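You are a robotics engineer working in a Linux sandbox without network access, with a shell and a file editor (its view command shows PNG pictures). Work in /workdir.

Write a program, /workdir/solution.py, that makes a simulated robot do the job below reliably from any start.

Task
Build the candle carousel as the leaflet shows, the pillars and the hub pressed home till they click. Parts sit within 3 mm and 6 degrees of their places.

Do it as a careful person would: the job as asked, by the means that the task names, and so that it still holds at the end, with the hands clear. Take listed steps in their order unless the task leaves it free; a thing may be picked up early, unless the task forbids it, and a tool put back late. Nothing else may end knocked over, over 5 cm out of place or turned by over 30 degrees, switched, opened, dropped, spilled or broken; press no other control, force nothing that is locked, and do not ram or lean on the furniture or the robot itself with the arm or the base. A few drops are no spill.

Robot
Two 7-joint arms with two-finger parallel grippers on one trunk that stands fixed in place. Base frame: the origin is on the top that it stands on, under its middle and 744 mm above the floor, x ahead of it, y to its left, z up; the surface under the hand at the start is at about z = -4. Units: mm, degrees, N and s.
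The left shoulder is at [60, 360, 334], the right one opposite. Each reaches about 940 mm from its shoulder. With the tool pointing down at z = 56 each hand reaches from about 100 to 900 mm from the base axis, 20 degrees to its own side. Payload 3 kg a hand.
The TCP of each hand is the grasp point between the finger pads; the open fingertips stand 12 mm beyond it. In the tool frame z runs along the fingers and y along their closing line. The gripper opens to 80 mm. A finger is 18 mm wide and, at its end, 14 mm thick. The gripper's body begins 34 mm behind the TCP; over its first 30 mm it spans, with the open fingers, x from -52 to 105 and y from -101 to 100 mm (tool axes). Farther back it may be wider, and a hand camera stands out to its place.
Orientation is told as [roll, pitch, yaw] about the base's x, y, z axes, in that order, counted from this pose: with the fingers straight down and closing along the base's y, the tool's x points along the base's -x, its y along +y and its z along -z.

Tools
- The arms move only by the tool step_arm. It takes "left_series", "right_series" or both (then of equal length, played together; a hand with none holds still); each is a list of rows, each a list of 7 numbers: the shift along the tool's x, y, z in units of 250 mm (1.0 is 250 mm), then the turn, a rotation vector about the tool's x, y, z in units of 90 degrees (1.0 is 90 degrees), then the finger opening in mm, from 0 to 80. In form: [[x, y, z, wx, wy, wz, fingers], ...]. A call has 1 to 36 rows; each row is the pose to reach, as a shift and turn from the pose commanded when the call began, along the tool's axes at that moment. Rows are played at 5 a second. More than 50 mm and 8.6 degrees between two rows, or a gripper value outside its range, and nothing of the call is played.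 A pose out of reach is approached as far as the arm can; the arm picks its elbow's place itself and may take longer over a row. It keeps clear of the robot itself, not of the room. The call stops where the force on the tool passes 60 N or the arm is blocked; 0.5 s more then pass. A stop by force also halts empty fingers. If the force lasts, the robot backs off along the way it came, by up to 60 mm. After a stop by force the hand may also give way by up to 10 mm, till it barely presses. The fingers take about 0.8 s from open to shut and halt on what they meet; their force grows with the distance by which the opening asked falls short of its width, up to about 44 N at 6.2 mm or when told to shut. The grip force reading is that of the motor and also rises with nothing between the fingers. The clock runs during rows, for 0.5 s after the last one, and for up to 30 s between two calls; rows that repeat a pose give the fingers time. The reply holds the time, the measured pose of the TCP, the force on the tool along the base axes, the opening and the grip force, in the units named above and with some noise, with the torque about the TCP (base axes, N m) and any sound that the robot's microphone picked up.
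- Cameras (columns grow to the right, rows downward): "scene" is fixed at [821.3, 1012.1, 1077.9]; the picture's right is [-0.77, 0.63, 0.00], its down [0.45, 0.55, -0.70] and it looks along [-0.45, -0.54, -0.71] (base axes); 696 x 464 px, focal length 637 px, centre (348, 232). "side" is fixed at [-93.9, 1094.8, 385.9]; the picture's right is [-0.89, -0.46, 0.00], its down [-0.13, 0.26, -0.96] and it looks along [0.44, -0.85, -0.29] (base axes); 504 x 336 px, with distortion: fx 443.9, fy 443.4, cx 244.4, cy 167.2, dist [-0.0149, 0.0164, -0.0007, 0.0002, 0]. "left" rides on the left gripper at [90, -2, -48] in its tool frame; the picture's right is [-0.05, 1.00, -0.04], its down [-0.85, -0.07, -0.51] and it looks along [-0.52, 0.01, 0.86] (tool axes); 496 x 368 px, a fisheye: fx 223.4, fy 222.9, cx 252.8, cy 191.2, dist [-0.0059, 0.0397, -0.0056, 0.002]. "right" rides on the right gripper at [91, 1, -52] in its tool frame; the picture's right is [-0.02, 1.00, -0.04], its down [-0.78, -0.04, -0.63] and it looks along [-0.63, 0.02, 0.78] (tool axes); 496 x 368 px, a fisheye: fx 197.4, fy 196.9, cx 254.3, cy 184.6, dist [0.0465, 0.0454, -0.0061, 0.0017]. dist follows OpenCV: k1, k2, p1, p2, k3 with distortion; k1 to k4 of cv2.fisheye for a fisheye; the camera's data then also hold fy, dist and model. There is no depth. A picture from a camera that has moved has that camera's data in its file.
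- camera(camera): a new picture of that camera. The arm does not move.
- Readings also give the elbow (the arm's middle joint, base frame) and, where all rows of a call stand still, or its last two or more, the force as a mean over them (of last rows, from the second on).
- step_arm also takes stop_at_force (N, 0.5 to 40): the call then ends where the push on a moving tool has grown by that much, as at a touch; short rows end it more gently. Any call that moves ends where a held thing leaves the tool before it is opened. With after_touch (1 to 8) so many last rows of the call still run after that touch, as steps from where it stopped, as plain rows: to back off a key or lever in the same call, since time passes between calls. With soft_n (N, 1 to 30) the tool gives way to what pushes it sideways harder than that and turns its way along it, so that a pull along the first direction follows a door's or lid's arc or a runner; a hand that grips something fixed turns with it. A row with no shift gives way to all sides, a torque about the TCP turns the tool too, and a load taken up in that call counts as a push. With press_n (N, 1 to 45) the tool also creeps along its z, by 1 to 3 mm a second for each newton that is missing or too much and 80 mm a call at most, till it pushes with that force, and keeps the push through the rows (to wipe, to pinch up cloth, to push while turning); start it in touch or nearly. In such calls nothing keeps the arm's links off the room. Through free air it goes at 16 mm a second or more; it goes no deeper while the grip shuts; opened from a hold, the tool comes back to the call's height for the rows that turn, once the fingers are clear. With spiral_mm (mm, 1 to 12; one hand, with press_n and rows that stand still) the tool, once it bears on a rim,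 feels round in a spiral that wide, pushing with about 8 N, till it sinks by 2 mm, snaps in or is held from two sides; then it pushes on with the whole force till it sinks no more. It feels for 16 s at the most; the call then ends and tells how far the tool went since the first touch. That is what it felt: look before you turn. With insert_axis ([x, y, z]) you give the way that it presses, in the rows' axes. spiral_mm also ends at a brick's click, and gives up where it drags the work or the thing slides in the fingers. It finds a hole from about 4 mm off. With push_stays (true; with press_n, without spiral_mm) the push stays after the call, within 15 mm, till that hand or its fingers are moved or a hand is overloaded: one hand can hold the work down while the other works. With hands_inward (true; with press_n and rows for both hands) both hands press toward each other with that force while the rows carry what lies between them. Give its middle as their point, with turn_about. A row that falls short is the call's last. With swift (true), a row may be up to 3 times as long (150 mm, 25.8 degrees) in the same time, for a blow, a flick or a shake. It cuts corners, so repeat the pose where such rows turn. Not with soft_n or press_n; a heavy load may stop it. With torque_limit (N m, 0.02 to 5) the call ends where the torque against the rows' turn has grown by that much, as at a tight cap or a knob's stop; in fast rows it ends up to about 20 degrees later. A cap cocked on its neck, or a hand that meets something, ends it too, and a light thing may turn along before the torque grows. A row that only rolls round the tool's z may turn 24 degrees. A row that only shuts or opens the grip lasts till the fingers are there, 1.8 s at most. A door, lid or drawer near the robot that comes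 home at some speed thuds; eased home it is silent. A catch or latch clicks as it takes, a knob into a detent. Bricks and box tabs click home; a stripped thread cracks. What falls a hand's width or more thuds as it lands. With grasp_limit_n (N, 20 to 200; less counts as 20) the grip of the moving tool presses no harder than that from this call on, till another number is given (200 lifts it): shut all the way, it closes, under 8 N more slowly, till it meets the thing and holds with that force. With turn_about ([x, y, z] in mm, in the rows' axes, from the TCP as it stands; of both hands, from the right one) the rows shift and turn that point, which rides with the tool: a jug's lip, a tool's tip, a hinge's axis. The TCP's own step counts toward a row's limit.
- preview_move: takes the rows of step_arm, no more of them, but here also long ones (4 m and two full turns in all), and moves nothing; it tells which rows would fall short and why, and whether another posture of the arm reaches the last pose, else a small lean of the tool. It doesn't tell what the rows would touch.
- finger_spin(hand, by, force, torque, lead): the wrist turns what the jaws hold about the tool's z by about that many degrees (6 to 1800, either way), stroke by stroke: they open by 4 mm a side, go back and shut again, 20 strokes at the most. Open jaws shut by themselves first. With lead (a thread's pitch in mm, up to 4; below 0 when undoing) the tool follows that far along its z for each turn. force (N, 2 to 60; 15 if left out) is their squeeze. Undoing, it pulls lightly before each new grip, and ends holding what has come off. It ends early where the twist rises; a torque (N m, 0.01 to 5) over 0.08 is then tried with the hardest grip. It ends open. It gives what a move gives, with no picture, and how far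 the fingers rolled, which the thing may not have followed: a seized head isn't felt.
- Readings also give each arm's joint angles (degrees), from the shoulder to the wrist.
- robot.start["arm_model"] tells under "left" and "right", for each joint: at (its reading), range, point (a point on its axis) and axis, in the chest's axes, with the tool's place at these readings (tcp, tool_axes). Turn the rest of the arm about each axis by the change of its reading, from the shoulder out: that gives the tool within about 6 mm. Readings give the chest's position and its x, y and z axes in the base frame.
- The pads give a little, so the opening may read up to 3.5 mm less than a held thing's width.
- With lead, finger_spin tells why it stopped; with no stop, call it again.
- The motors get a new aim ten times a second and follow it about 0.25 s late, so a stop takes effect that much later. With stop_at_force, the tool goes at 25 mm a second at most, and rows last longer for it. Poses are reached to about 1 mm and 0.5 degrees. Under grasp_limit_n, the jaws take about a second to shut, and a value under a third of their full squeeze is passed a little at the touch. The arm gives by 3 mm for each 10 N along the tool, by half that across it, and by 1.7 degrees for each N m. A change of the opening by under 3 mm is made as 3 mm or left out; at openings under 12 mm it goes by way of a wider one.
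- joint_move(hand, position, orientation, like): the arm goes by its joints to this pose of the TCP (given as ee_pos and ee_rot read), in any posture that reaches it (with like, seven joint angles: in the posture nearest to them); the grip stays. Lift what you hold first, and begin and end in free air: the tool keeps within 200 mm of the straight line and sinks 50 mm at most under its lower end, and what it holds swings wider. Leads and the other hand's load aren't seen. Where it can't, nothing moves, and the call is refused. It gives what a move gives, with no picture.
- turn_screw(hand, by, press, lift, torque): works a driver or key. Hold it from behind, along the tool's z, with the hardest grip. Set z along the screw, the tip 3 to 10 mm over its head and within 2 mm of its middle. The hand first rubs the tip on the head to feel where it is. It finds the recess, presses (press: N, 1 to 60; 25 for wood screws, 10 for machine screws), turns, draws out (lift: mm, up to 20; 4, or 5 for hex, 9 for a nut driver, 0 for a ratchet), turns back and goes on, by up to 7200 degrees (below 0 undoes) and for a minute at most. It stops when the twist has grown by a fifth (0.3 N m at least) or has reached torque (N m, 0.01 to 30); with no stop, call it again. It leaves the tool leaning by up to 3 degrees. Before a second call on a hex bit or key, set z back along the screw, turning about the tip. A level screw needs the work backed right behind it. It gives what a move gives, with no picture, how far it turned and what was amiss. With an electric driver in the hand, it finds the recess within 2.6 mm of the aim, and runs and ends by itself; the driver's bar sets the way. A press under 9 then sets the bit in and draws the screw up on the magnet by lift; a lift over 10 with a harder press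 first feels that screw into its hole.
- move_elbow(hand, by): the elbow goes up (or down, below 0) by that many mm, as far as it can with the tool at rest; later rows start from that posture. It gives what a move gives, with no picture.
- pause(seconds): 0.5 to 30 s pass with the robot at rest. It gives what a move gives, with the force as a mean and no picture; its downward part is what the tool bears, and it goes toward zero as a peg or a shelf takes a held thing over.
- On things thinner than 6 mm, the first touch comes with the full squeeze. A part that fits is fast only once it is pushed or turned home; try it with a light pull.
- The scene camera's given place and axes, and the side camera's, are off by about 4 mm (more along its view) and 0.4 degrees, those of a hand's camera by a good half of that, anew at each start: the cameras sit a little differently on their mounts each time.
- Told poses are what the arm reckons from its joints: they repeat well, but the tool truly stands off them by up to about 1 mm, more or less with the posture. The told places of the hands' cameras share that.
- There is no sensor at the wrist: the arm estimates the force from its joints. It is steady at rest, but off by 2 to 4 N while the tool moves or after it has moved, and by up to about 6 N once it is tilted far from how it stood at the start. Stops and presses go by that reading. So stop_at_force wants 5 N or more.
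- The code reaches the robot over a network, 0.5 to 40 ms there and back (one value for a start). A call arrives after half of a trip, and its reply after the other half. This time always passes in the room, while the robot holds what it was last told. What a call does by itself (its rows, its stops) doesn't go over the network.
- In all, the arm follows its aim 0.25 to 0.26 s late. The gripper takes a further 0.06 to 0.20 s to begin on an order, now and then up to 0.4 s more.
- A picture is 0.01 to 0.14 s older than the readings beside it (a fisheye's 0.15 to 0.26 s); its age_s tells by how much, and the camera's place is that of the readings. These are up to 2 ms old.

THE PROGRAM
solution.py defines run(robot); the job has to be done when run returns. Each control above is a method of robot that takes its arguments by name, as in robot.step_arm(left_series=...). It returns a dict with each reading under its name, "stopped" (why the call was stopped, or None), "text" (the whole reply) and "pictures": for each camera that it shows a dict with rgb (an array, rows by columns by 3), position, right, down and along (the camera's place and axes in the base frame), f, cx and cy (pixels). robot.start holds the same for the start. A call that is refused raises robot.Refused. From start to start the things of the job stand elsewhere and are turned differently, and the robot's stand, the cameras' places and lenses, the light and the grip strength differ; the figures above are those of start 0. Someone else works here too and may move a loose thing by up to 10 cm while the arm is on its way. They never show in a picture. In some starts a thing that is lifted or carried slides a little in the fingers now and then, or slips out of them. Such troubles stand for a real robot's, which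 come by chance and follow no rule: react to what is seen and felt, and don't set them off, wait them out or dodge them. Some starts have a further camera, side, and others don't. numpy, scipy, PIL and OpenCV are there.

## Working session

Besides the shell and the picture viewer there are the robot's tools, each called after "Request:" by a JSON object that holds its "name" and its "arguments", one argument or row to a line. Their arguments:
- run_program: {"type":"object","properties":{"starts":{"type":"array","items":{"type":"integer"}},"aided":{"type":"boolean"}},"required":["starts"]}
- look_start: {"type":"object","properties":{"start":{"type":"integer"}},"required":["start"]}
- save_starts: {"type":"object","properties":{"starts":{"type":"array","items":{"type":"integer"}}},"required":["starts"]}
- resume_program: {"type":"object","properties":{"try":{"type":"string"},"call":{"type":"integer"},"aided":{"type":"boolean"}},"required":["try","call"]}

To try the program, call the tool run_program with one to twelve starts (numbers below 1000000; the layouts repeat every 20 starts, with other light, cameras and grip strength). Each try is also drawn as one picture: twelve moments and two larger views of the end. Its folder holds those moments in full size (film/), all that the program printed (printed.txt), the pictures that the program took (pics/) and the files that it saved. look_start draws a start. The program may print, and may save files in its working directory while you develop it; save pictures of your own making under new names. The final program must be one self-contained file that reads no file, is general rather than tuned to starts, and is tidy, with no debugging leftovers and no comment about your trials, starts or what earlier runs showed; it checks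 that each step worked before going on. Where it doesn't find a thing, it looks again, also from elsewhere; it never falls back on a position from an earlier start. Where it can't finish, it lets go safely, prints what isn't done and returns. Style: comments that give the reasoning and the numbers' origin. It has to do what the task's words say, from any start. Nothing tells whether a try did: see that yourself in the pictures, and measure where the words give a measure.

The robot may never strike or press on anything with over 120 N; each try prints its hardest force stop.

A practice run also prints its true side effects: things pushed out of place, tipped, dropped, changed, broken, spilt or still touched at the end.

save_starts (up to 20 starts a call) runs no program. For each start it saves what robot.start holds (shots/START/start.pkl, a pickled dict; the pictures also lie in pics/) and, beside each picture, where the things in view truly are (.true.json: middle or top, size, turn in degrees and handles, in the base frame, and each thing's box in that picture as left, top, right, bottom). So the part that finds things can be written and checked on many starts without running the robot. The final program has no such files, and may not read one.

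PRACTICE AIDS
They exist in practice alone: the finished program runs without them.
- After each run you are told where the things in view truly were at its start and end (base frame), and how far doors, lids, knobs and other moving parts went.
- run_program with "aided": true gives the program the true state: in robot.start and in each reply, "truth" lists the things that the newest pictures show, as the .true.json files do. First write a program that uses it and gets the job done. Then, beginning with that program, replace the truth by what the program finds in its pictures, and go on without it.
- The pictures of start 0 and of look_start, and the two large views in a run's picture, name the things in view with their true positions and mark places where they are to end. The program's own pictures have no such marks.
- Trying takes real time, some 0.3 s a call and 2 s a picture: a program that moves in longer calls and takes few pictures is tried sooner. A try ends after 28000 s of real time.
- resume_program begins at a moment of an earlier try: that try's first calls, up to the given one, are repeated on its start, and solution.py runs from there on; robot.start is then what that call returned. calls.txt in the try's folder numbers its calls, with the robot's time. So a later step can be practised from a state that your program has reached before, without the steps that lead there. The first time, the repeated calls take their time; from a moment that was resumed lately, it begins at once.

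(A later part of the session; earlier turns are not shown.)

```bash
cd /workdir && python3 dev/calls.py 033_start7 left 380 390 | cut -c1-130; python3 dev/calls.py 033_start7 right 352 362 | cut -c1-130;python3 dev/calls.py 033_start7 right 382 390 | cut -c1-130; rm -f v/a.png; python3 dev/pics.py 033_start7:164,355,364,376,382 033_start13:506; cd dev; cat > t17.py <<'EOF'
"why no plan: t17.py run n"
import sys,collections
from snapl import load
G,b=load(sys.argv[1],int(sys.argv[2])); globals().update({k:v for k,v in G.items() if k!='print'})
S=[]; old=Stand.__init__
def init(s,arm,subject,grasp,opening,*a,**k): old(s,arm,subject,grasp,opening,*a,**k); s.opening=opening; S.append(s)
Stand.__init__=init
seats=next(filter(None,map(b.open_seats,STEPS)))
t=time.process_time()
try:
    m=b.plan([b.arm],[b.arm.held],seats) if b.arm.held else b.next_pick(seats); print('plan',m.cost,[(e.arm.name,e.tool[:3,3].round(),e.posture.round(),round(np.degrees(np.arcsin(e.tool[2,0])))) for e in (m.pick,m.place) if e])
    e=m.pick or m.place
    if e:
        a=e.arm; balls=a.surroundings(); print('from',a.joints.round(),[(len(p),j.round()) for p,j in a.ways_up(a.joints,balls)],'\nto',[(len(p),j.round()) for p,j in a.ways_up(e.posture,balls)],bool(a.route(a.joints,e.posture)))
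except Failed as e: print(e)
print('cpu',time.process_time()-t)
R=collections.defaultdict(list)
for s in S: R[s.arm.name,type(s.subject).__name__,round(np.degrees(np.arctan2(s.grasp[2,0],-s.grasp[2,2])))].append(s)
if len(sys.argv)<4:
  for k,v in sorted(R.items()):
    ok=[s for s in v if s.cost<np.inf]
    print(k,v[0].tool[:3,3].round(),len(v),'fit',len(ok),'posture',sum(s.posture is not None for s in ok[:60]),'best gap %.1f'%max(s.arm.gap(s.arm.hand(s.opening),s.tool,s.balls) for s in v))
EOF
python3 t17.py 033_start18 143; python3 t17.py 033_start13 506 q
```

```text
380 step_ 401.2 26.3 425.5 F -0.7 2.5 0.4 w 40.2 q 25 -13 1 126 51 82 22 [1.2, -1.7, 91.6]
381 pause 401.3 26.5 425.6 F -0.6 2.3 0.3 w 40.2 q 25 -13 1 126 51 82 22 
383 step_ 401.9 28.0 425.0 F -2.4 1.1 1.1 w 40.2 q 25 -14 0 128 54 81 22 [-0.9, 1.3, -0.2]
384 step_ 401.8 26.9 423.9 F -2.7 1.6 1.8 w 40.2 q 25 -14 0 128 54 81 22 [-0.1, 0.1, 0.7]
385 step_ 400.7 27.8 425.0 F -2.3 0.8 -0.3 w 40.2 q 25 -14 0 128 54 81 22 [0.5, 0.2, -0.8]
386 step_ 402.4 28.1 424.1 F -2.2 -0.2 0.7 w 40.2 q 25 -14 0 128 54 81 21 [-1.1, -0.2, 0.0]
387 step_ 402.5 29.0 424.7 F -3.1 3.3 2.7 w 19.9 q 25 -14 0 128 54 81 22 [0.0, 0.0, 0.0]
388 step_ 402.4 27.9 424.0 F -2.8 0.6 0.1 w 0.0 q 25 -14 0 128 54 81 22  heard: thud stopped in row 2 (left hand): the held thing 
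389 step_ 402.4 27.9 424.0 F -2.6 0.7 0.3 w 24.2 q 25 -14 0 128 54 81 22 [0.0, 0.0, 0.0]
390 step_ 452.7 -20.6 624.5 F -1.8 1.3 -0.5 w 24.2 q 25 -2 1 90 54 97 44 [74.4, -167.6, -106.3]
352 step_ 273.7 305.9 20.6 F -0.5 -1.2 4.8 w 42.1 q 59 50 13 96 23 27 88 [-2.8, 0.6, 37.2] stopped in row 8 (right hand): the forc
353 step_ 274.0 307.1 20.7 F -0.1 -4.1 6.7 w 42.1 q 59 50 13 95 22 28 88 [0.4, 0.8, 1.3]
354 pause 274.0 307.1 20.7 F -0.1 -3.7 6.3 w 42.1 q 59 51 13 95 22 28 88 
356 step_ 274.7 309.1 22.6 F 0.9 -3.3 7.9 w 42.1 q 59 50 13 97 23 23 86 [0.2, 1.3, 1.3]
357 step_ 274.7 309.1 22.4 F 1.0 -3.1 13.8 w 42.1 q 59 50 13 97 23 23 86 [-1.2, -1.0, 2.6]
358 step_ 274.7 309.1 22.3 F 0.4 -4.1 18.4 w 42.1 q 59 50 13 97 23 23 86 [-1.1, -1.0, 2.5]
359 step_ 274.9 308.6 21.3 F 2.3 -3.1 14.9 w 19.1 q 59 50 14 97 23 22 86 [0.0, 0.0, 0.0]
360 step_ 273.6 307.8 21.5 F 1.0 -2.2 3.5 w 19.1 q 59 50 14 98 23 22 86 [2.9, 0.9, -7.4]
361 pause 273.6 307.8 21.5 F 0.9 -2.1 3.4 w 19.1 q 59 50 14 98 23 22 86 
362 step_ 301.8 300.3 262.1 F -0.2 0.0 0.8 w 19.1 q 52 26 17 99 16 45 96 [63.7, 40.7, -230.0]
383 step_ 400.3 0.2 399.1 F 0.3 -1.4 0.0 w 19.1 q 36 -23 1 145 78 45 73 
384 step_ 400.3 0.2 399.1 F 0.3 -1.2 0.1 w 19.1 q 36 -23 1 145 78 45 73 
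385 step_ 400.3 0.2 399.1 F 0.1 -1.5 0.2 w 19.1 q 36 -23 1 145 78 45 73 
386 step_ 400.3 0.3 399.1 F 0.5 -1.3 0.1 w 19.1 q 36 -23 1 145 78 45 73 
387 step_ 400.7 -0.7 399.0 F 1.3 -4.0 -0.3 w 18.7 q 36 -23 1 145 78 45 73 
388 step_ 400.7 0.4 399.8 F 0.7 -1.1 0.5 w 28.9 q 36 -23 1 145 78 45 73 [0.0, 0.0, 0.0] heard: thud stopped in row 2 (left hand): 
389 step_ 400.7 0.3 399.7 F 0.5 -1.2 0.6 w 28.9 q 36 -23 1 145 78 45 73 
390 step_ 400.7 0.3 399.7 F 0.9 -0.9 0.6 w 28.9 q 36 -23 1 145 78 45 73 
plan inf []
cpu 0.159547424
('right', 'Seat', 0) [344. -59.  65.] 18 fit 12 posture 0 best gap 18.5
plan 80.93409286723221 [('left', array([560., 160.,   8.]), array([ 17.,  32.,  -0., 116.,  22.,  47.,  47.]), 20)]
from [ 24.  -4.   7. 132.   0.  51.  53.] [(1, array([ 24.,  -4.,   7., 132.,   0.,  51.,  53.])), (2, array([ 24.,  -6.,   7., 130.,   1.,  57.,  52.])), (3, array([ 24.,  -9.,   6., 126.,   1.,  63.,  52.])), (4, array([ 24., -10.,   6., 121.,   1.,  68.,  52.])), (5, array([ 24., -11.,   6., 116.,   1.,  74.,  52.])), (6, array([ 24., -11.,   6., 111.,   1.,  80.,  52.])), (7, array([ 24., -10.,   6., 104.,   1.,  86.,  52.])), (8, array([24., -9.,  6., 97.,  1., 92., 52.])), (9, array([24., -7.,  6., 88.,  0., 98., 52.])), (10, array([ 24.,  -3.,   6.,  77.,   0., 105.,  53.]))] 
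to [(1, array([ 17.,  32.,  -0., 116.,  22.,  47.,  47.]))] False
cpu 0.635421909Traceback (most recent call last):
  File "/workdir/dev/pics.py", line 8, in <module>
    im=P[int(n)]['rgb'][::-1,::-1,::-1].copy(); cv2.putText(im,f'{r} {n}',(3,14),0,.5,(0,255,255)); ims.append(im)
       ~^^^^^^^^
KeyError: 364
```

View /workdir/v/a.png

```text
The path /workdir/v/a.png does not exist. Please provide a valid path.
```

```bash
cd /workdir && grep -H "slid in\|left the fingers" runs/0[123]*/printed.txt | sed 's/runs.//; s/.printed.txt:/ /; s/!! [a-z]*://' | cut -c1-80 | tr '\n' ';'; echo; for f in runs/02[168]_*/printed.txt runs/033_*/printed.txt; do echo -n "$(echo $f | cut -d/ -f2 | sed 's/_start/:/') $(awk '/PICK tree/{t=1;for(i=1;i<=NF;i++) if($i=="tilt") printf "t%s ",$(i+1)} t&&/width/{printf "%s/%s ",$4,$6;t=0} /held tree/{for(i=1;i<=NF;i++) if($i=="w") printf "%s ",$(i+1)}' $f)| "; done; rm -f v/a.png; python3 dev/pics.py 033_start7:164,326,334,355,382 033_start13:506
```

```text
019_start5 [368 486s]  the candle left the fingers;019_start5     raise Slipped(f"the {self.held.kind} left the fingers");019_start5 <run_path>.Slipped: the candle left the fingers;021_start10 [839 921s]  the vane left the fingers;021_start5 [604 699s]  the hub left the fingers;021_start7 [297 391s]  the tree left the fingers;026_start18 [626 759s]  the crown slid in the fingers;026_start18 [663 796s]  the crown slid in the fingers;026_start19 [261 358s]  the tree left the fingers;033_start7 [332 434s]  the tree slid in the fingers;033_start7 [336 438s]  the tree left the fingers;033_start7 [389 516s]  the tree left the fingers;
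021:0 t30 14.5/15.3 14.5 14.5 t20 14.0/15.3 14.0 14.0 | 021:1 t36 15.4/15.7 15.1 15.1 | 021:10 t30 14.0/15.5 14.0 14.0 | 021:3 t20 14.4/15.4 14.4 14.4 | 021:4 t20 13.4/15.4 13.4 13.4 | 021:5 t20 13.2/15.6 11.8 11.8 | 021:6 | 021:7 t20 | 021:8 t25 14.8/16.4 14.8 14.8 | 021:9 t25 14.0/15.3 14.0 14.0 | 026:1 t30 19.7/21.7 19.7 19.7 | 026:11 t42 20.1/21.4 20.1 20.1 t20 20.8/21.4 20.8 20.8 | 026:12 t30 20.4/21.2 20.4 20.4 t20 19.6/21.2 19.6 19.6 | 026:13 t25 21.3/21.9 21.3 21.3 | 026:14 | 026:15 t20 21.1/22.7 21.1 21.1 | 026:16 t30 20.5/21.3 20.5 20.5 | 026:17 t36 21.6/21.5 21.3 21.3 t20 20.5/21.5 20.5 20.5 | 026:18 t25 21.6/22.5 21.3 21.3 | 026:19 t20 21.4/22.3 | 026:6 | 026:7 | 028:19 t18 t-8 20.2/21.6 20.2 t55 22.3/22.3 22.3 22.1 | 033:13 t20 20.1/21.9 20.1 20.1 | 033:14 | 033:18 t25 21.3/22.5 21.3 21.3 | 033:2 t30 21.2/21.8 21.2 21.2 | 033:6 t20 15.5/15.2 15.5 15.5 | 033:7 t15 15.2 t18 t33 | 
```

View /workdir/v/a.png

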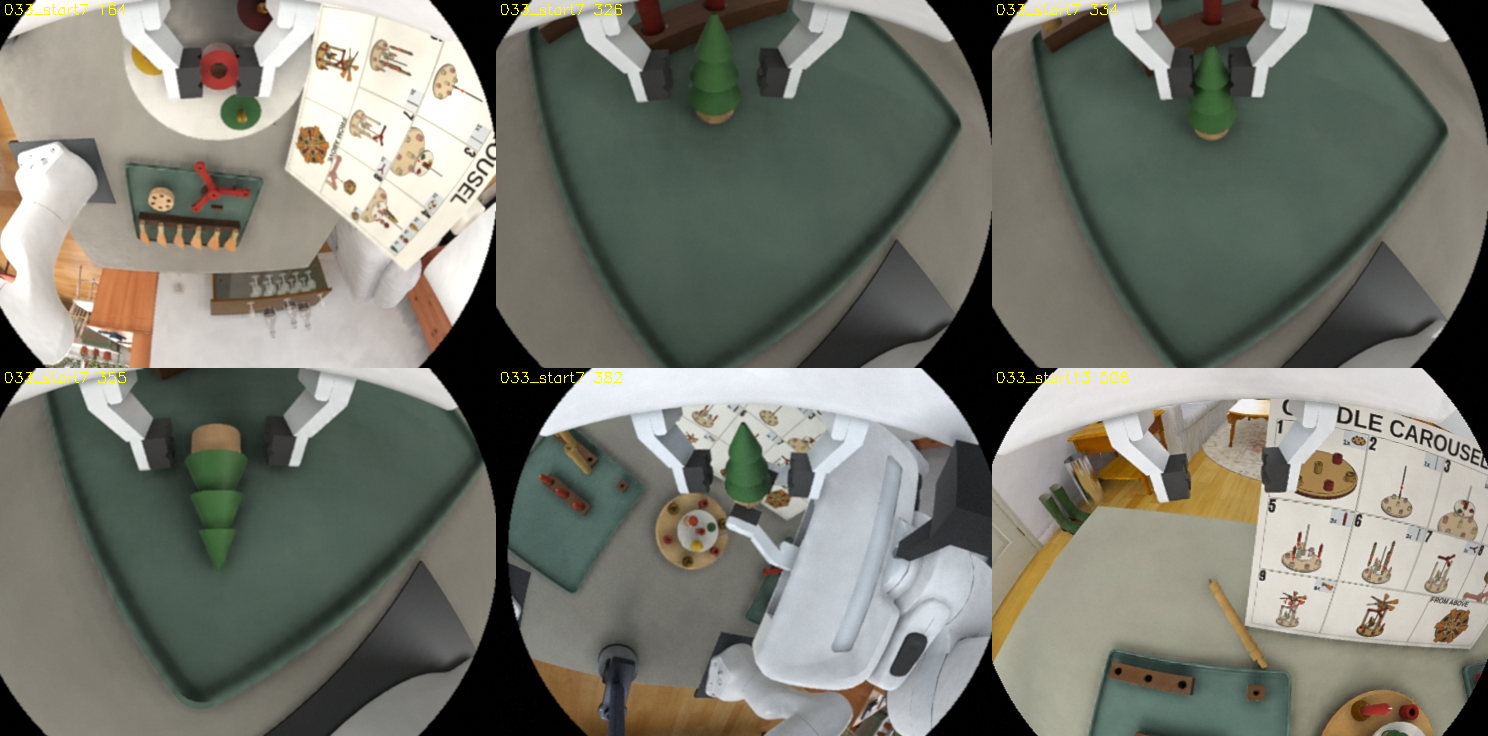

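```bash
cd /workdir && grep "PICK tree" runs/033_start7/printed.txt | head -1; python3 dev/calls.py 033_start7 right 327 336 | cut -c1-130; cat > dev/x_tree.py <<'EOF'
def real_run(robot):
    b=Builder(robot); w=b.world; th=w.the('tree')
    seats=next(filter(None,map(b.open_seats,STEPS))); m=b.next_pick(seats); st=m.pick; arm=b.arm=st.arm
    arm.other.park(); arm.grip(40); arm.travel(st.posture); views=[arm.look()]; b.sight(th,views)
    az=bearing(st.grasp[:3,1])-90
    for z,tilt,lim in ((33.5,15,200),(33.5,15,20),(31,15,200),(31,15,20),(35.5,15,20),(33.5,25,200),(33.5,25,20),(47,15,200),(47,15,20),(49,15,20),(49,15,200),(33.5,15,200)):
        g=grasp_of(m.grip._replace(point=(0,0,z)),w.scale,az,tilt)
        arm.move(th.pose@g,40); views=views[:1]+[arm.look()]; b.sight(th,views); arm.settle(th.pose@g); T=arm.pose
        arm.opening=0; r=arm.line(arm.pose,dwell=1,grasp_limit_n=lim); ws=[arm.width,r[arm.name+'_gripper_force']]
        arm.line(shifted(arm.pose,UP*3),50); ws.append(arm.width); arm.line(shifted(arm.pose,UP*3),50); ws.append(arm.width)
        arm.call('pause',seconds=2); ws.append(arm.width); arm.look(); D('!!',z,tilt,lim,ws,TR(th))
        arm.feel(T); arm.grip(40)
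EOF
python3 dev/build.py resume=033_start7:$(grep "PICK tree" runs/033_start7/printed.txt | head -1 | sed 's/\[//; s/ .*//') extra=dev/x_tree.py
```

```text
[316 413s] PICK tree right [287. 283.  36.] yaw -42 tilt 15 cost 8.9 q [ 68.  39.   0. 100.  23.  38.  93.] cpu 59
327 step_ 288.0 283.2 36.4 F 1.0 0.4 1.2 w 40.6 q 66 46 3 97 22 34 92 [-0.6, 0.2, -0.4]
328 step_ 286.3 284.2 36.4 F 0.9 0.2 0.3 w 40.6 q 66 46 3 97 22 34 93 [0.8, -0.0, -0.0]
329 step_ 287.8 283.3 36.3 F 1.8 0.2 0.2 w 40.6 q 66 46 3 97 22 34 92 [-1.0, 0.4, -0.5]
330 step_ 287.7 284.0 37.1 F 1.7 -1.3 0.1 w 40.6 q 66 46 3 97 22 34 93 [0.7, 0.0, -0.2]
331 step_ 288.5 285.5 41.6 F 0.5 -0.1 8.3 w 17.6 q 66 46 3 97 22 34 93 [0.0, 0.0, 0.0]
332 step_ 288.3 284.8 47.7 F 0.7 -2.7 6.5 w 15.2 q 66 45 3 98 22 34 93 [2.1, 0.0, -7.7]
333 pause 288.2 284.8 47.7 F 0.5 -3.0 6.3 w 15.2 q 66 45 3 98 22 34 93 
335 step_ 287.0 282.8 121.9 F -0.4 -1.6 -1.0 w 0.0 q 67 36 2 100 20 41 95 [20.0, -0.6, -76.6] stopped in row 2 (right hand): the h
336 step_ 287.2 283.3 121.6 F -0.5 -1.5 -0.6 w 19.1 q 67 36 2 100 20 41 95 [0.0, 0.0, 0.0]Traceback (most recent call last):
  File "/workdir/dev/build.py", line 8, in <module>
    r,n=o['resume'].split(':'); R=(int(n),base64.b64encode(pickle.load(open(f'/workdir/runs/{r}/snaps.pkl','rb'))[int(n)]).decode())
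                                                           ~~~~~~~~~~~~~~~~~~~~~~~~~~~~~~~~~~~~~~~~~~~~~~~~~~~~~~^^^^^^^^
KeyError: 316
```

```bash
cd /workdir && ls && wc -l src/*.py && ls dev && ls runs | tail -15 && cat /tmp/k2.txt | tail -40; ps aux | grep kinsim | head
```

```text
dev
pics
runs
shots
solution.py
src
start0
v
    13 src/a_head.py
   110 src/b_geom.py
    68 src/c_kin.py
   165 src/d_solid.py
   120 src/e_parts.py
   361 src/f_vision.py
   276 src/g_world.py
   305 src/h_arm.py
   276 src/i_plan.py
   131 src/j_survey.py
   459 src/k_build.py
  2284 total
build.py
bundle.py
calls.py
cam.py
e1.py
e2.py
e3.py
e4.py
ed.py
hooks.py
kinsim.py
lab.py
pics.py
pp.sh
pr.sh
replay.py
sheet.py
show.py
snapl.py
stat.py
sum.sh
t1.py
t10.py
t11.py
t12.py
t13.py
t14.py
t15.py
t16.py
t17.py
t18.py
t19.py
t2.py
t20.py
t21.py
t22.py
t23.py
t24.py
t25.py
t26.py
t27.py
t28.py
t29.py
t3.py
t30.py
t31.py
t32.py
t33.py
t34.py
t35.py
t4.py
t5.py
t6.py
t7.py
t8.py
t9.py
top.py
track.py
x_arm.py
x_lib.py
x_meet.py
x_tree.py
026_start19
026_start6
026_start7
027_start0
028_start19
029_start6
030_start6
031_start6
032_start6
033_start13
033_start14
033_start18
033_start2
033_start6
033_start7
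agent     8378  0.0  0.1   5260  4212 ?        S    02:11   0:00 sh -c python3 kinsim.py 0 120 drop > /tmp/k1.txt 2>&1; python3 kinsim.py 20 50 > /tmp/k2.txt 2>&1
agent     9345  0.0  0.0   4320  2648 ?        S    02:35   0:00 grep kinsim
```

```bash
cd /workdir && cat src/k_build.py
```

```text
# ---------------------------------------------------------------------------
# Building
# ---------------------------------------------------------------------------
# The leaflet's steps, in its order. A place is (part, what it goes on, radius, angle, height, depth of the fit).
STEPS = [
    [("spindle", "base", 0, 0, 22, 24)],
    [("disc", "base", 0, 0, 51.3, 185.7)],
    [(kind, "disc", PEG_RING, angle, 6.3, 10.2) for kind, (_, angle) in SPOTS.items()],
    [("candle", "base", CANDLE_RING, angle, 22.8, 15.2) for angle in (30, 150, 270)],
    [("pillar", "base", PILLAR_RING, angle, 24, 16) for angle in (90, 210, 330)],
    [("crown", "base", 0, 0, 189.8, 46.6)],
    [("hub", "crown", 0, 0, 32.5, 14.5)],
    [("vane", "hub", VANE_RING, angle, 21, 18.2) for angle in range(0, 360, 60)],
]
CLICKING = ("pillar", "hub")
TIGHT = ("candle", *CLICKING)
HARDEST_PRESS = 50  # N; no fit needs more than 42, and the reading may be off by 6
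CLICKS = {"click", "snap"}  # what the microphone may call it
ASIDE = {"disc": 110, "crown": 50, "hub": 50, "vane": 75}  # they hide their seats till they are moved this far
# The fits have about 0.6 mm of play, and the pictures err most along the camera's view.
PROBES = [(0, 0), (1.3, 0), (-1.3, 0), (0, 1.3), (0, -1.3), (2.6, 0), (-2.6, 0)]
PATIENCE = 15  # setbacks with one part before the job is given up

Source = namedtuple("Source", "grip posture pose seat local")


class Builder:
    def __init__(self, robot):
        self.world = World()
        self.arms = left, right = [Arm(robot, name, self.world) for name in ("left", "right")]
        left.other, right.other = right, left
        self.lookout = Lookout(self.world, self.arms)
        self.seats, self.flaws = {}, []
        self.arm, self.source = left, None  # the arm at work, and where it took its part from
        self.tray_way_back = None

    def open_seats(self, step):
        """The seats of a step that are still empty."""
        scale = self.world.scale
        for kind, owner, radius, angle, height, depth in step:
            period = 120 if kind == "disc" else PERIODS.get(kind, 1)
            local = upright(polar(radius, angle, height) * scale, angle)
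            self.seats.setdefault((kind, angle), Seat(kind, self.world.the(owner), local, depth * scale, period))
        seats = [self.seats[kind, angle] for kind, _, _, angle, _, _ in step]
        return [seat for seat in seats if all(thing.seat is not seat for thing in self.world.things)]

    def build(self):
        setbacks = fumbles = 0  # since a seat was filled, and since a part was gripped
        while (seats := next(filter(None, map(self.open_seats, STEPS)), None)) or self.tray_way_back:
            try:
                if self.arm.has_slid:
                    self.sight_held(self.arm.look())
                self.lookout.find_lost(self.arm)
                if fumbles % 4 == 3:
                    self.put_back()
                    raise Changed("it was put down, as a fresh grip may do better")
                if not seats:
                    self.return_tray()
                elif not self.free_vanes(seats) and self.advance(seats) in seats:
                    setbacks = 0
            except Failed as failure:
                print(f"{seats[0].kind if seats else 'tray'}: {failure}")
                self.arm = self.arm.other if self.arm.other.held else self.arm
                setbacks, fumbles = setbacks + 1, fumbles + 1
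                if setbacks > PATIENCE or isinstance(failure, Missing):
                    raise
            fumbles *= bool(self.arm.held)

    def free_vanes(self, seats):
        """Slides the tray outward once all vanes left on it are too near the shoulder; tells whether it did."""
        arm, vanes = self.arms[1], [thing for thing in self.world.on_tray() if thing.kind == "vane"]
        if seats[0].kind != "vane" or self.arm.held or self.tray_way_back or not 0 < len(vanes) < COUNTS["vane"]:
            return False
        if max(norm((vane.pose[:3, 3] - arm.chain.shoulder)[:2]) for vane in vanes) > EASY_REACH:
            return False
        path = plan_tray_path(self.world, arm, vanes)
        if path:
            self.slide_tray(path, [path[0], self.world.the("tray").pose])
        return bool(path)

    def return_tray(self):
        self.slide_tray(self.tray_way_back, None)

    def slide_tray(self, path, way_back):
        """Drags the tray by its rack through these poses."""
        def level(T):
            return upright((*T[:2, 3], self.world.table), bearing(T[:3, 0]))

        def follow(T):
            for thing, place in places.items():
                thing.pose = level(T) @ place

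        self.arm = arm = self.arms[1]
        tray = self.world.the("tray")
        stand = plan_tray_grip(self.world, arm, path)
        arm.other.park()
        self.take_hold(stand, RACK_GRIP)
        grasp = inverse(level(tray.pose)) @ arm.pose
        places = {thing: inverse(level(tray.pose)) @ thing.pose for thing in [tray, *self.world.on_tray()]}
        try:
            # It weighs about 4 N, so a push of 15 N means that it has met something.
            if any(arm.feel(level(T) @ grasp, force=15) > 15 for T in path):
                way_back = way_back or path[-1:]
                raise Failed("the tray met something")
        finally:
            self.tray_way_back = way_back
            follow(arm.pose @ inverse(grasp))
            arm.grip(RACK_GRIP.opening)
            arm.move(shifted(arm.pose, 90 * UP))
        follow(self.sight(tray, [arm.look()]).pose)

    def plan(self, arms, things, seats):
        """The move that takes one of these like parts to a seat, or else to a socket to be gripped anew there."""
        world, kind = self.world, things[0].kind
        goals = [seat for seat in seats if seat.kind == kind]
        # The sockets are free till the pillars come.
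        stages = [Seat(kind, world.the("base"), pose(polar(PILLAR_RING, angle, 39.5) * world.scale), 0, 60)
                  for angle in (90, 210, 330)]
        if kind == "disc":  # on the tray the hand can't get low enough for the side grip
            raised = things[0].seat or (things[0].parent and self.source.grip is SIDE_GRIP)
            return plan_move(world, arms, things, *((goals, [SIDE_GRIP]) if raised else (stages, GRIPS[kind])))
        move = plan_move(world, arms, things, goals, GRIPS[kind])
        if kind in SPOTS and not things[0].staged and not (move.place and move.place.cost < 20):
            return plan_move(world, arms, things, stages, GRIPS[kind])
        return move

    def next_pick(self, seats):
        moves = []
        for kind in sorted({seat.kind for seat in seats}):
            things = [thing for thing in self.world.all(kind) if thing.seat not in self.seats.values()]
            fallen = [thing for thing in things if not thing.seat and self.world.is_fallen(kind, thing.pose)]
            if (move := self.plan(self.arms, things, seats)).pick:
                moves.append(move)
            elif fallen and (move := plan_rescue(self.world, self.arms, fallen[0])).pick:
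                return move
        if not moves:
            thing = (fallen or things)[0]
            thing.lost = thing.parent is None  # it may lie otherwise than was seen
            raise Failed("no hand can take it")
        # Of the figures, the one with the least room goes first, while the disc is still bare.
        return max(moves, key=lambda move: move.place.cost + move.cost - 3 * move.pick.cost)

    def next_for_held(self, seats):
        """Where the held part goes: to its seat or, if it is held by its foot, into the other hand."""
        arm, thing, move = self.arm, self.arm.held, NO_MOVE
        arm.other.park()
        if not any(self.source.grip is grip for grip in FOOT_GRIPS[thing.kind]):
            move = self.plan([arm], [thing], seats)
        else:
            meetings = meeting_poses(arm)
            while not move.pick and (view := arm.look_from(meetings)):
                self.sight_held(view)
                move = self.plan([arm.other], [thing], seats)
        if move is NO_MOVE:
            self.put_back()
            raise Changed("it was put down, as this grip leads nowhere")
        return move

    def advance(self, seats):
        """Takes up the next part, or puts the held one in its seat; returns that part or that seat."""
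        move = self.next_for_held(seats) if self.arm.held else self.next_pick(seats)
        stand, action = (move.pick, self.pick) if move.pick else (move.place, self.place)
        self.arm = stand.arm
        try:
            if not self.arm.other.held:
                self.arm.other.park()
            action(stand, move.grip)
        except Failed as failure:
            if not isinstance(failure, (Changed, Slipped)):
                self.world.failures.append(stand.tool)
                if move.pick and stand.subject.parent is None:
                    stand.subject.lost = True
            raise
        return stand.subject

    def sight(self, thing, views):
        """Corrects the pose of a thing, after that of what it is mounted on."""
        if thing.seat:
            self.sight(thing.parent, views)
        if thing.seat or thing.kind == "base":
            seen = self.world.sight_mounted(thing, views)
        else:
            seen = self.world.sight_loose(thing.kind, views, thing.pose, [thing])
        if seen.agreement > (0.4 if thing.kind == "spindle" else 0.5):
            thing.pose = seen.pose
        elif seen.count > 100 or not (thing.seat or thing.kind == "base"):  # a held part may hide all of it
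            if thing.seat and not thing.seat.depth:
                thing.attach(None)
            thing.lost = thing.parent is None
            raise Failed(f"the {thing.kind} does not show where it should be")
        return seen

    def sight_held(self, view, doubted=False):
        """Corrects the part's pose in the fingers."""
        arm, thing, taken = self.arm, self.arm.held, view.tool @ self.source.local
        views, others = [view], [*self.world.solids(), (view.hand, view.tool)]

        def fit(guess, doubt):
            return Sighting([(thing.shape, np.eye(4))], views, guess, doubt, others, view.tool)

        def merit(seen):
            """The pictures and the opening must both agree."""
            x, y, z = apply(inverse(view.tool) @ seen.pose, thing.shape.skin).T
            pinched = y[(np.abs(x) < 10) & (z > -9) & (z < 13)]
            return seen.agreement - 0.2 * (not len(pinched) or not -2 < np.ptp(pinched) - arm.width < 6)

        def as_taken():
            """One view tells little along its own line, and the part's height was well known when it was taken."""
            return fit(taken, (1, 0.7, 0.4, 0.7, 1.5, 4))

        def as_slid():
            """It may have slid down or turned, but only between the flat pads."""
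            down = view.tool[:3, :3] @ unit(-view.tool[2, :3] * (1, 0, 1))
            hunted = (hunt(thing.shape, views, shifted(taken, down * slide), (2.5, 0, 3, 0, 5, 0), view.tool, others)
                      for slide in range(0, 37, 6))
            return max((fit(T, (2, 0.7, 2, 0.7, 3, 4)) for T in (taken, *hunted)), key=merit)

        seen, doubted = as_taken(), doubted or arm.has_slid
        if not doubted and (merit(seen) < 0.85 or norm((seen.pose - taken)[:3, 3]) > 2):
            doubted = merit(seen) < 0.6 or merit(as_slid()) > merit(seen) + 0.06
        if doubted:
            views += arm.other.look_around(thing.middle, 200, sides=(0,), slant=50)
            arm.other.park()
            seen, slid = as_taken(), as_slid()
            if merit(slid) > merit(seen) + 0.04 * (not arm.has_slid):
                seen, self.source = slid, self.source._replace(local=inverse(view.tool) @ slid.pose)
        arm.known_width = arm.width
        if seen.agreement < (0.4 if thing.kind == "spindle" else 0.5):
            raise Failed(f"the {thing.kind} does not show in the fingers as it was taken")
        thing.local, view.load[0] = inverse(view.tool) @ seen.pose, (thing.shape, seen.pose)
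        return seen

    def take_hold(self, stand, grip):
        """Comes down on a thing, with a look from above and one from its side, and shuts the fingers on it."""
        arm, thing = stand.arm, stand.subject
        arm.grip(grip.opening)
        arm.travel(stand.posture)
        views = [self.lookout.watch(arm)] + ([arm.other.look()] if arm.other.held else [])
        self.sight(thing, views)
        goal, above = thing.pose @ stand.grasp, arm.pose
        stand.confirm(goal)
        arm.move(shifted(goal, 0.7 * (above - stand.tool)[:3, 3]))
        try:
            short = arm.feel(goal)
            if short > (5 if lean_of(thing.pose) > 45 else 2):  # beside a lying part they may meet its ground
                raise Failed("the fingers touched something on their way down")
            views.append(arm.look())
            self.sight(thing, views)
            goal = thing.pose @ stand.grasp
            if short > 1.2:
                goal[2, 3] = max(goal[2, 3], arm.pose[2, 3])
            arm.settle(goal)
            arm.grip(0)
            # Under the full squeeze the pads give by up to 3.5 mm.
            if not -5 < arm.width - grip.width * self.world.scale < 2 or arm.width < 2:
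                raise Failed(f"the fingers shut to {arm.width:.1f} mm")
        except Failed:
            arm.grip(grip.opening)
            arm.move(above)
            raise

    def pick(self, stand, grip):
        arm, giver, thing = stand.arm, stand.arm.other, stand.subject
        self.take_hold(stand, grip)
        self.source = Source(grip, stand.posture, thing.pose, thing.seat, inverse(arm.pose) @ thing.pose)
        handed, way_out = giver.held, thing.pose[:3, 2] if lean_of(thing.pose) < 7 else UP
        thing.attach(arm)
        arm.known_width = arm.width
        if handed:
            self.source = self.source._replace(posture=None, pose=pose(thing.pose[:3, 3]))
            giver.grip(giver.width + 10)
            giver.move(giver.pose @ pose((0, 0, -HAND_GAP)), 80)
        else:
            arm.move(shifted(arm.pose, way_out * (30 if thing.kind in RACKED else 8)), 50)

    def put_back(self):
        """Sets the held part down: where it stood or, if it had fallen, where there is more room."""
        arm, thing, source = self.arm, self.arm.held, self.source
        fallen = not source.seat and self.world.is_fallen(thing.kind, source.pose)
        rest = fallen and plan_rest(self.world, arm, source.pose).place
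        if not rest and source.posture is None:
            raise Failed("there is no room to put it down")
        arm.other.park()
        if rest or norm((thing.pose - source.pose)[:2, 3]) > 10:
            arm.travel((rest or source).posture)
        above = arm.pose
        if fallen:
            arm.feel(shifted(rest.tool if rest else source.pose @ inverse(thing.local), -2 * UP), 15)
        else:
            self.enter(arm, shifted(source.pose, UP * (27 if thing.kind in RACKED else 12)), shifted(source.pose, -UP))
        thing.attach(source.seat and source.seat.owner, source.seat)
        arm.grip(arm.width + 16)
        arm.move(above)
        thing.lost = fallen  # it may roll

    @staticmethod
    def enter(arm, outside, inside):
        """Lowers the held part from one pose toward another; where it meets a rim, it tries a little aside."""
        thing = arm.held
        for ahead, aside in PROBES:
            probe = turn(UP * (bearing(arm.pose[:3, 1]) - 90)) @ (ahead, aside, 0)
            arm.settle(shifted(outside, probe), thing.local)
            arm.feel(shifted(inside, probe) @ inverse(thing.local), 12)
            if (outside - thing.pose)[2, 3] > min(7, (outside - inside)[2, 3] - 4):
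                return
        arm.move(shifted(arm.pose, 15 * UP), 50)
        raise Failed("it found no way in")

    def place(self, stand, grip):
        arm, seat, thing = stand.arm, stand.subject, stand.arm.held
        spun = stand.grasp @ thing.local  # the part's turn in its seat
        threaded = thing.kind in THREADED and seat.depth > 0
        spindle = self.world.the("spindle")

        def over(height, share=0):
            """The part's pose over its seat; by share it follows the lean of the spindle's tip."""
            tip = apply(spindle.pose, UP * spindle.shape.skin[:, 2].max())
            return shifted(seat.pose @ pose(UP * height) @ spun, share * (tip - seat.pose[:3, 3]) * (1, 1, 0))

        arm.travel(stand.posture)
        views = [self.lookout.watch(arm)]
        self.sight_held(views[0])
        if thing.kind in ASIDE and seat.depth:
            views += arm.look_past(ASIDE[thing.kind])
        self.sight(seat.owner, views)
        if threaded:
            self.sight(spindle, views)
        stand.confirm(over(0) @ inverse(thing.local))
        arm.settle(over(seat.depth + 8, threaded), thing.local)
        views.append(arm.look())
        self.sight_held(views[-1])
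        if not threaded:
            self.sight(seat.owner, views)
        try:
            self.insert(seat, over, threaded)
        except Slipped as failure:
            print(failure)  # from so near it has most likely dropped into its seat
        unpressed, thing.lost = thing.lost and thing.kind in TIGHT, False
        thing.staged = not seat.depth
        thing.attach(seat.owner, seat)
        thing.pose = over(0) @ pose(axes=turn((0, 2 * (thing.kind == "vane"), 0)))  # a vane droops in its hole
        arm.grip(arm.width + (9 if thing.kind in ("vane", *SPOTS) else 16))
        if grip is SIDE_GRIP:
            arm.move(arm.pose @ pose((0, 0, -30)))
        arm.move(shifted(arm.pose, UP * 45))
        views = [arm.look()]
        self.check(thing, views, unpressed)
        if thing.kind in ("spindle", "disc", *SPOTS) and seat.depth:  # its lean follows the load
            self.sight(spindle, views)

    def insert(self, seat, over, threaded):
        """Takes the held part from just over its seat all the way in, or back up."""
        arm, thing = self.arm, self.arm.held
        above, arm.heard = arm.pose, set()
        if threaded and thing.kind != "hub":
            self.enter(arm, over(seat.depth + 2.5, 1), over(seat.depth - 22, 1))
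            # Once the tip is through, the part stands the spindle upright.
            for height, speed in ((seat.depth - 24, 12), (15, 25)):
                if arm.feel(over(height) @ inverse(thing.local), speed) > 3:
                    arm.move(above, 50)
                    raise Failed("it caught on the spindle")
            self.enter(arm, over(14), over(-1.5))
        else:
            self.enter(arm, over(seat.depth + 2.5, threaded), over(-1.5))
        if seat.height_of(thing) < seat.depth - 3 and (thing.kind in TIGHT or seat.height_of(thing) > 1.5):
            self.press(arm, seat)
        if arm.heard & CLICKS:
            return
        if seat.height_of(thing) > 2.5:  # or it is home, and has slid in the fingers
            self.sight_held(arm.look(), doubted=True)
        if (short := seat.height_of(thing)) > 2.5:
            arm.move(above, 50)
            raise Failed(f"it stopped {short:.1f} mm above its place")
        if thing.kind in CLICKING:
            self.flaws.append(f"a {thing.kind} was pressed with {HARDEST_PRESS} N, but no click was heard")

    def sits_right(self, thing, views):
        """Whether the views show a mounted part within the task's 3 mm and 6 degrees, and that sighting."""
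        self.sight(thing.parent, views)
        seen = self.world.sight_mounted(thing, views)
        off = inverse(thing.seat.pose) @ seen.pose
        return seen.agreement > 0.45 and norm(off[:3, 3]) < 3 and lean_of(off) < 6, seen

    def check(self, thing, views, unpressed):
        """A part that isn't fast in its seat, not even as seen from other sides, is to be taken up again."""
        right, seen = self.sits_right(thing, views)
        if not right:
            right, seen = self.sits_right(thing, views + self.arm.look_around(thing.middle, 170))
        shows = seen.agreement > 0.45
        if not unpressed and (right or (shows and not thing.seat.depth)):
            return
        if not unpressed and (thing.kind in CLICKING or (shows and thing.kind in THREADED)):
            self.flaws.append(f"a {thing.kind} does not show right in its place")  # pulling at it would lift the rest
        elif shows:
            owner = thing.seat.owner
            thing.pose, thing.seat = seen.pose, Seat(thing.kind, owner, inverse(owner.pose) @ seen.pose, 0, 360)
            raise Failed("it does not sit right")
        else:
            thing.attach(None)
            thing.lost = True
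            raise Failed("it has not stayed in its place")

    def press(self, arm, seat):
        """Presses the held part home. The arm gives way, so that a step of 3 mm adds only some 7 N."""
        thing, start, rest, aim = arm.held, arm.pose, arm.force, arm.pose
        most = HARDEST_PRESS if thing.kind in TIGHT else 14
        for _ in range(16):
            # Each step also undoes the arm's giving way sideways, which would tilt the part.
            before, goal = arm.pose, pose((*start[:2, 3], arm.pose[2, 3] - 3), start[:3, :3])
            if arm.heard & CLICKS:
                break
            if arm.line(goal)["stopped"]:
                return  # the robot has backed off by itself
            aim, force = aim @ inverse(before) @ goal, norm(arm.force - rest)
            on_its_floor = force > 16 and (before - arm.pose)[2, 3] < 0.4 and seat.height_of(thing) < 0.7
            if force > most or (on_its_floor and thing.kind not in CLICKING):
                break
        arm.line(arm.pose @ inverse(aim) @ arm.pose)  # the aim comes back to where the tool is

    def let_go(self):
        """Opens the hand only once its part bears on something: its old place, or else whatever is below."""
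        try:
            self.put_back()
        except Failed:
            if self.arm.held:
                drop = self.arm.held.skin[:, 2].min() - self.world.table
                self.arm.feel(shifted(self.arm.pose, -UP * drop))
                self.arm.held.attach(None)
                self.arm.grip(self.arm.width + 16)

    def park(self):
        self.arm.park()
        self.arm.other.park()

    def finish(self):
        """Leaves the hands empty and clear, and tells what isn't done."""
        for step, due in ((self.let_go, self.arm.held), (self.return_tray, self.tray_way_back), (self.park, True)):
            try:
                if due:
                    step()
            except Failed as failure:
                self.flaws.append(str(failure))
        done = [key for key, seat in self.seats.items() if any(thing.seat is seat for thing in self.world.things)]
        left = [kind for step in STEPS for kind, _, _, angle, _, _ in step if (kind, angle) not in done]
        if left:
            self.flaws.append("not mounted: " + ", ".join(left))
        print("Not done: " + "; ".join(self.flaws) if self.flaws else "The carousel is built.")


def run(robot):
    builder = Builder(robot)
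    try:
        builder.lookout.survey()
        builder.build()
    except Failed as failure:
        builder.flaws.append(str(failure))
    builder.finish()
```

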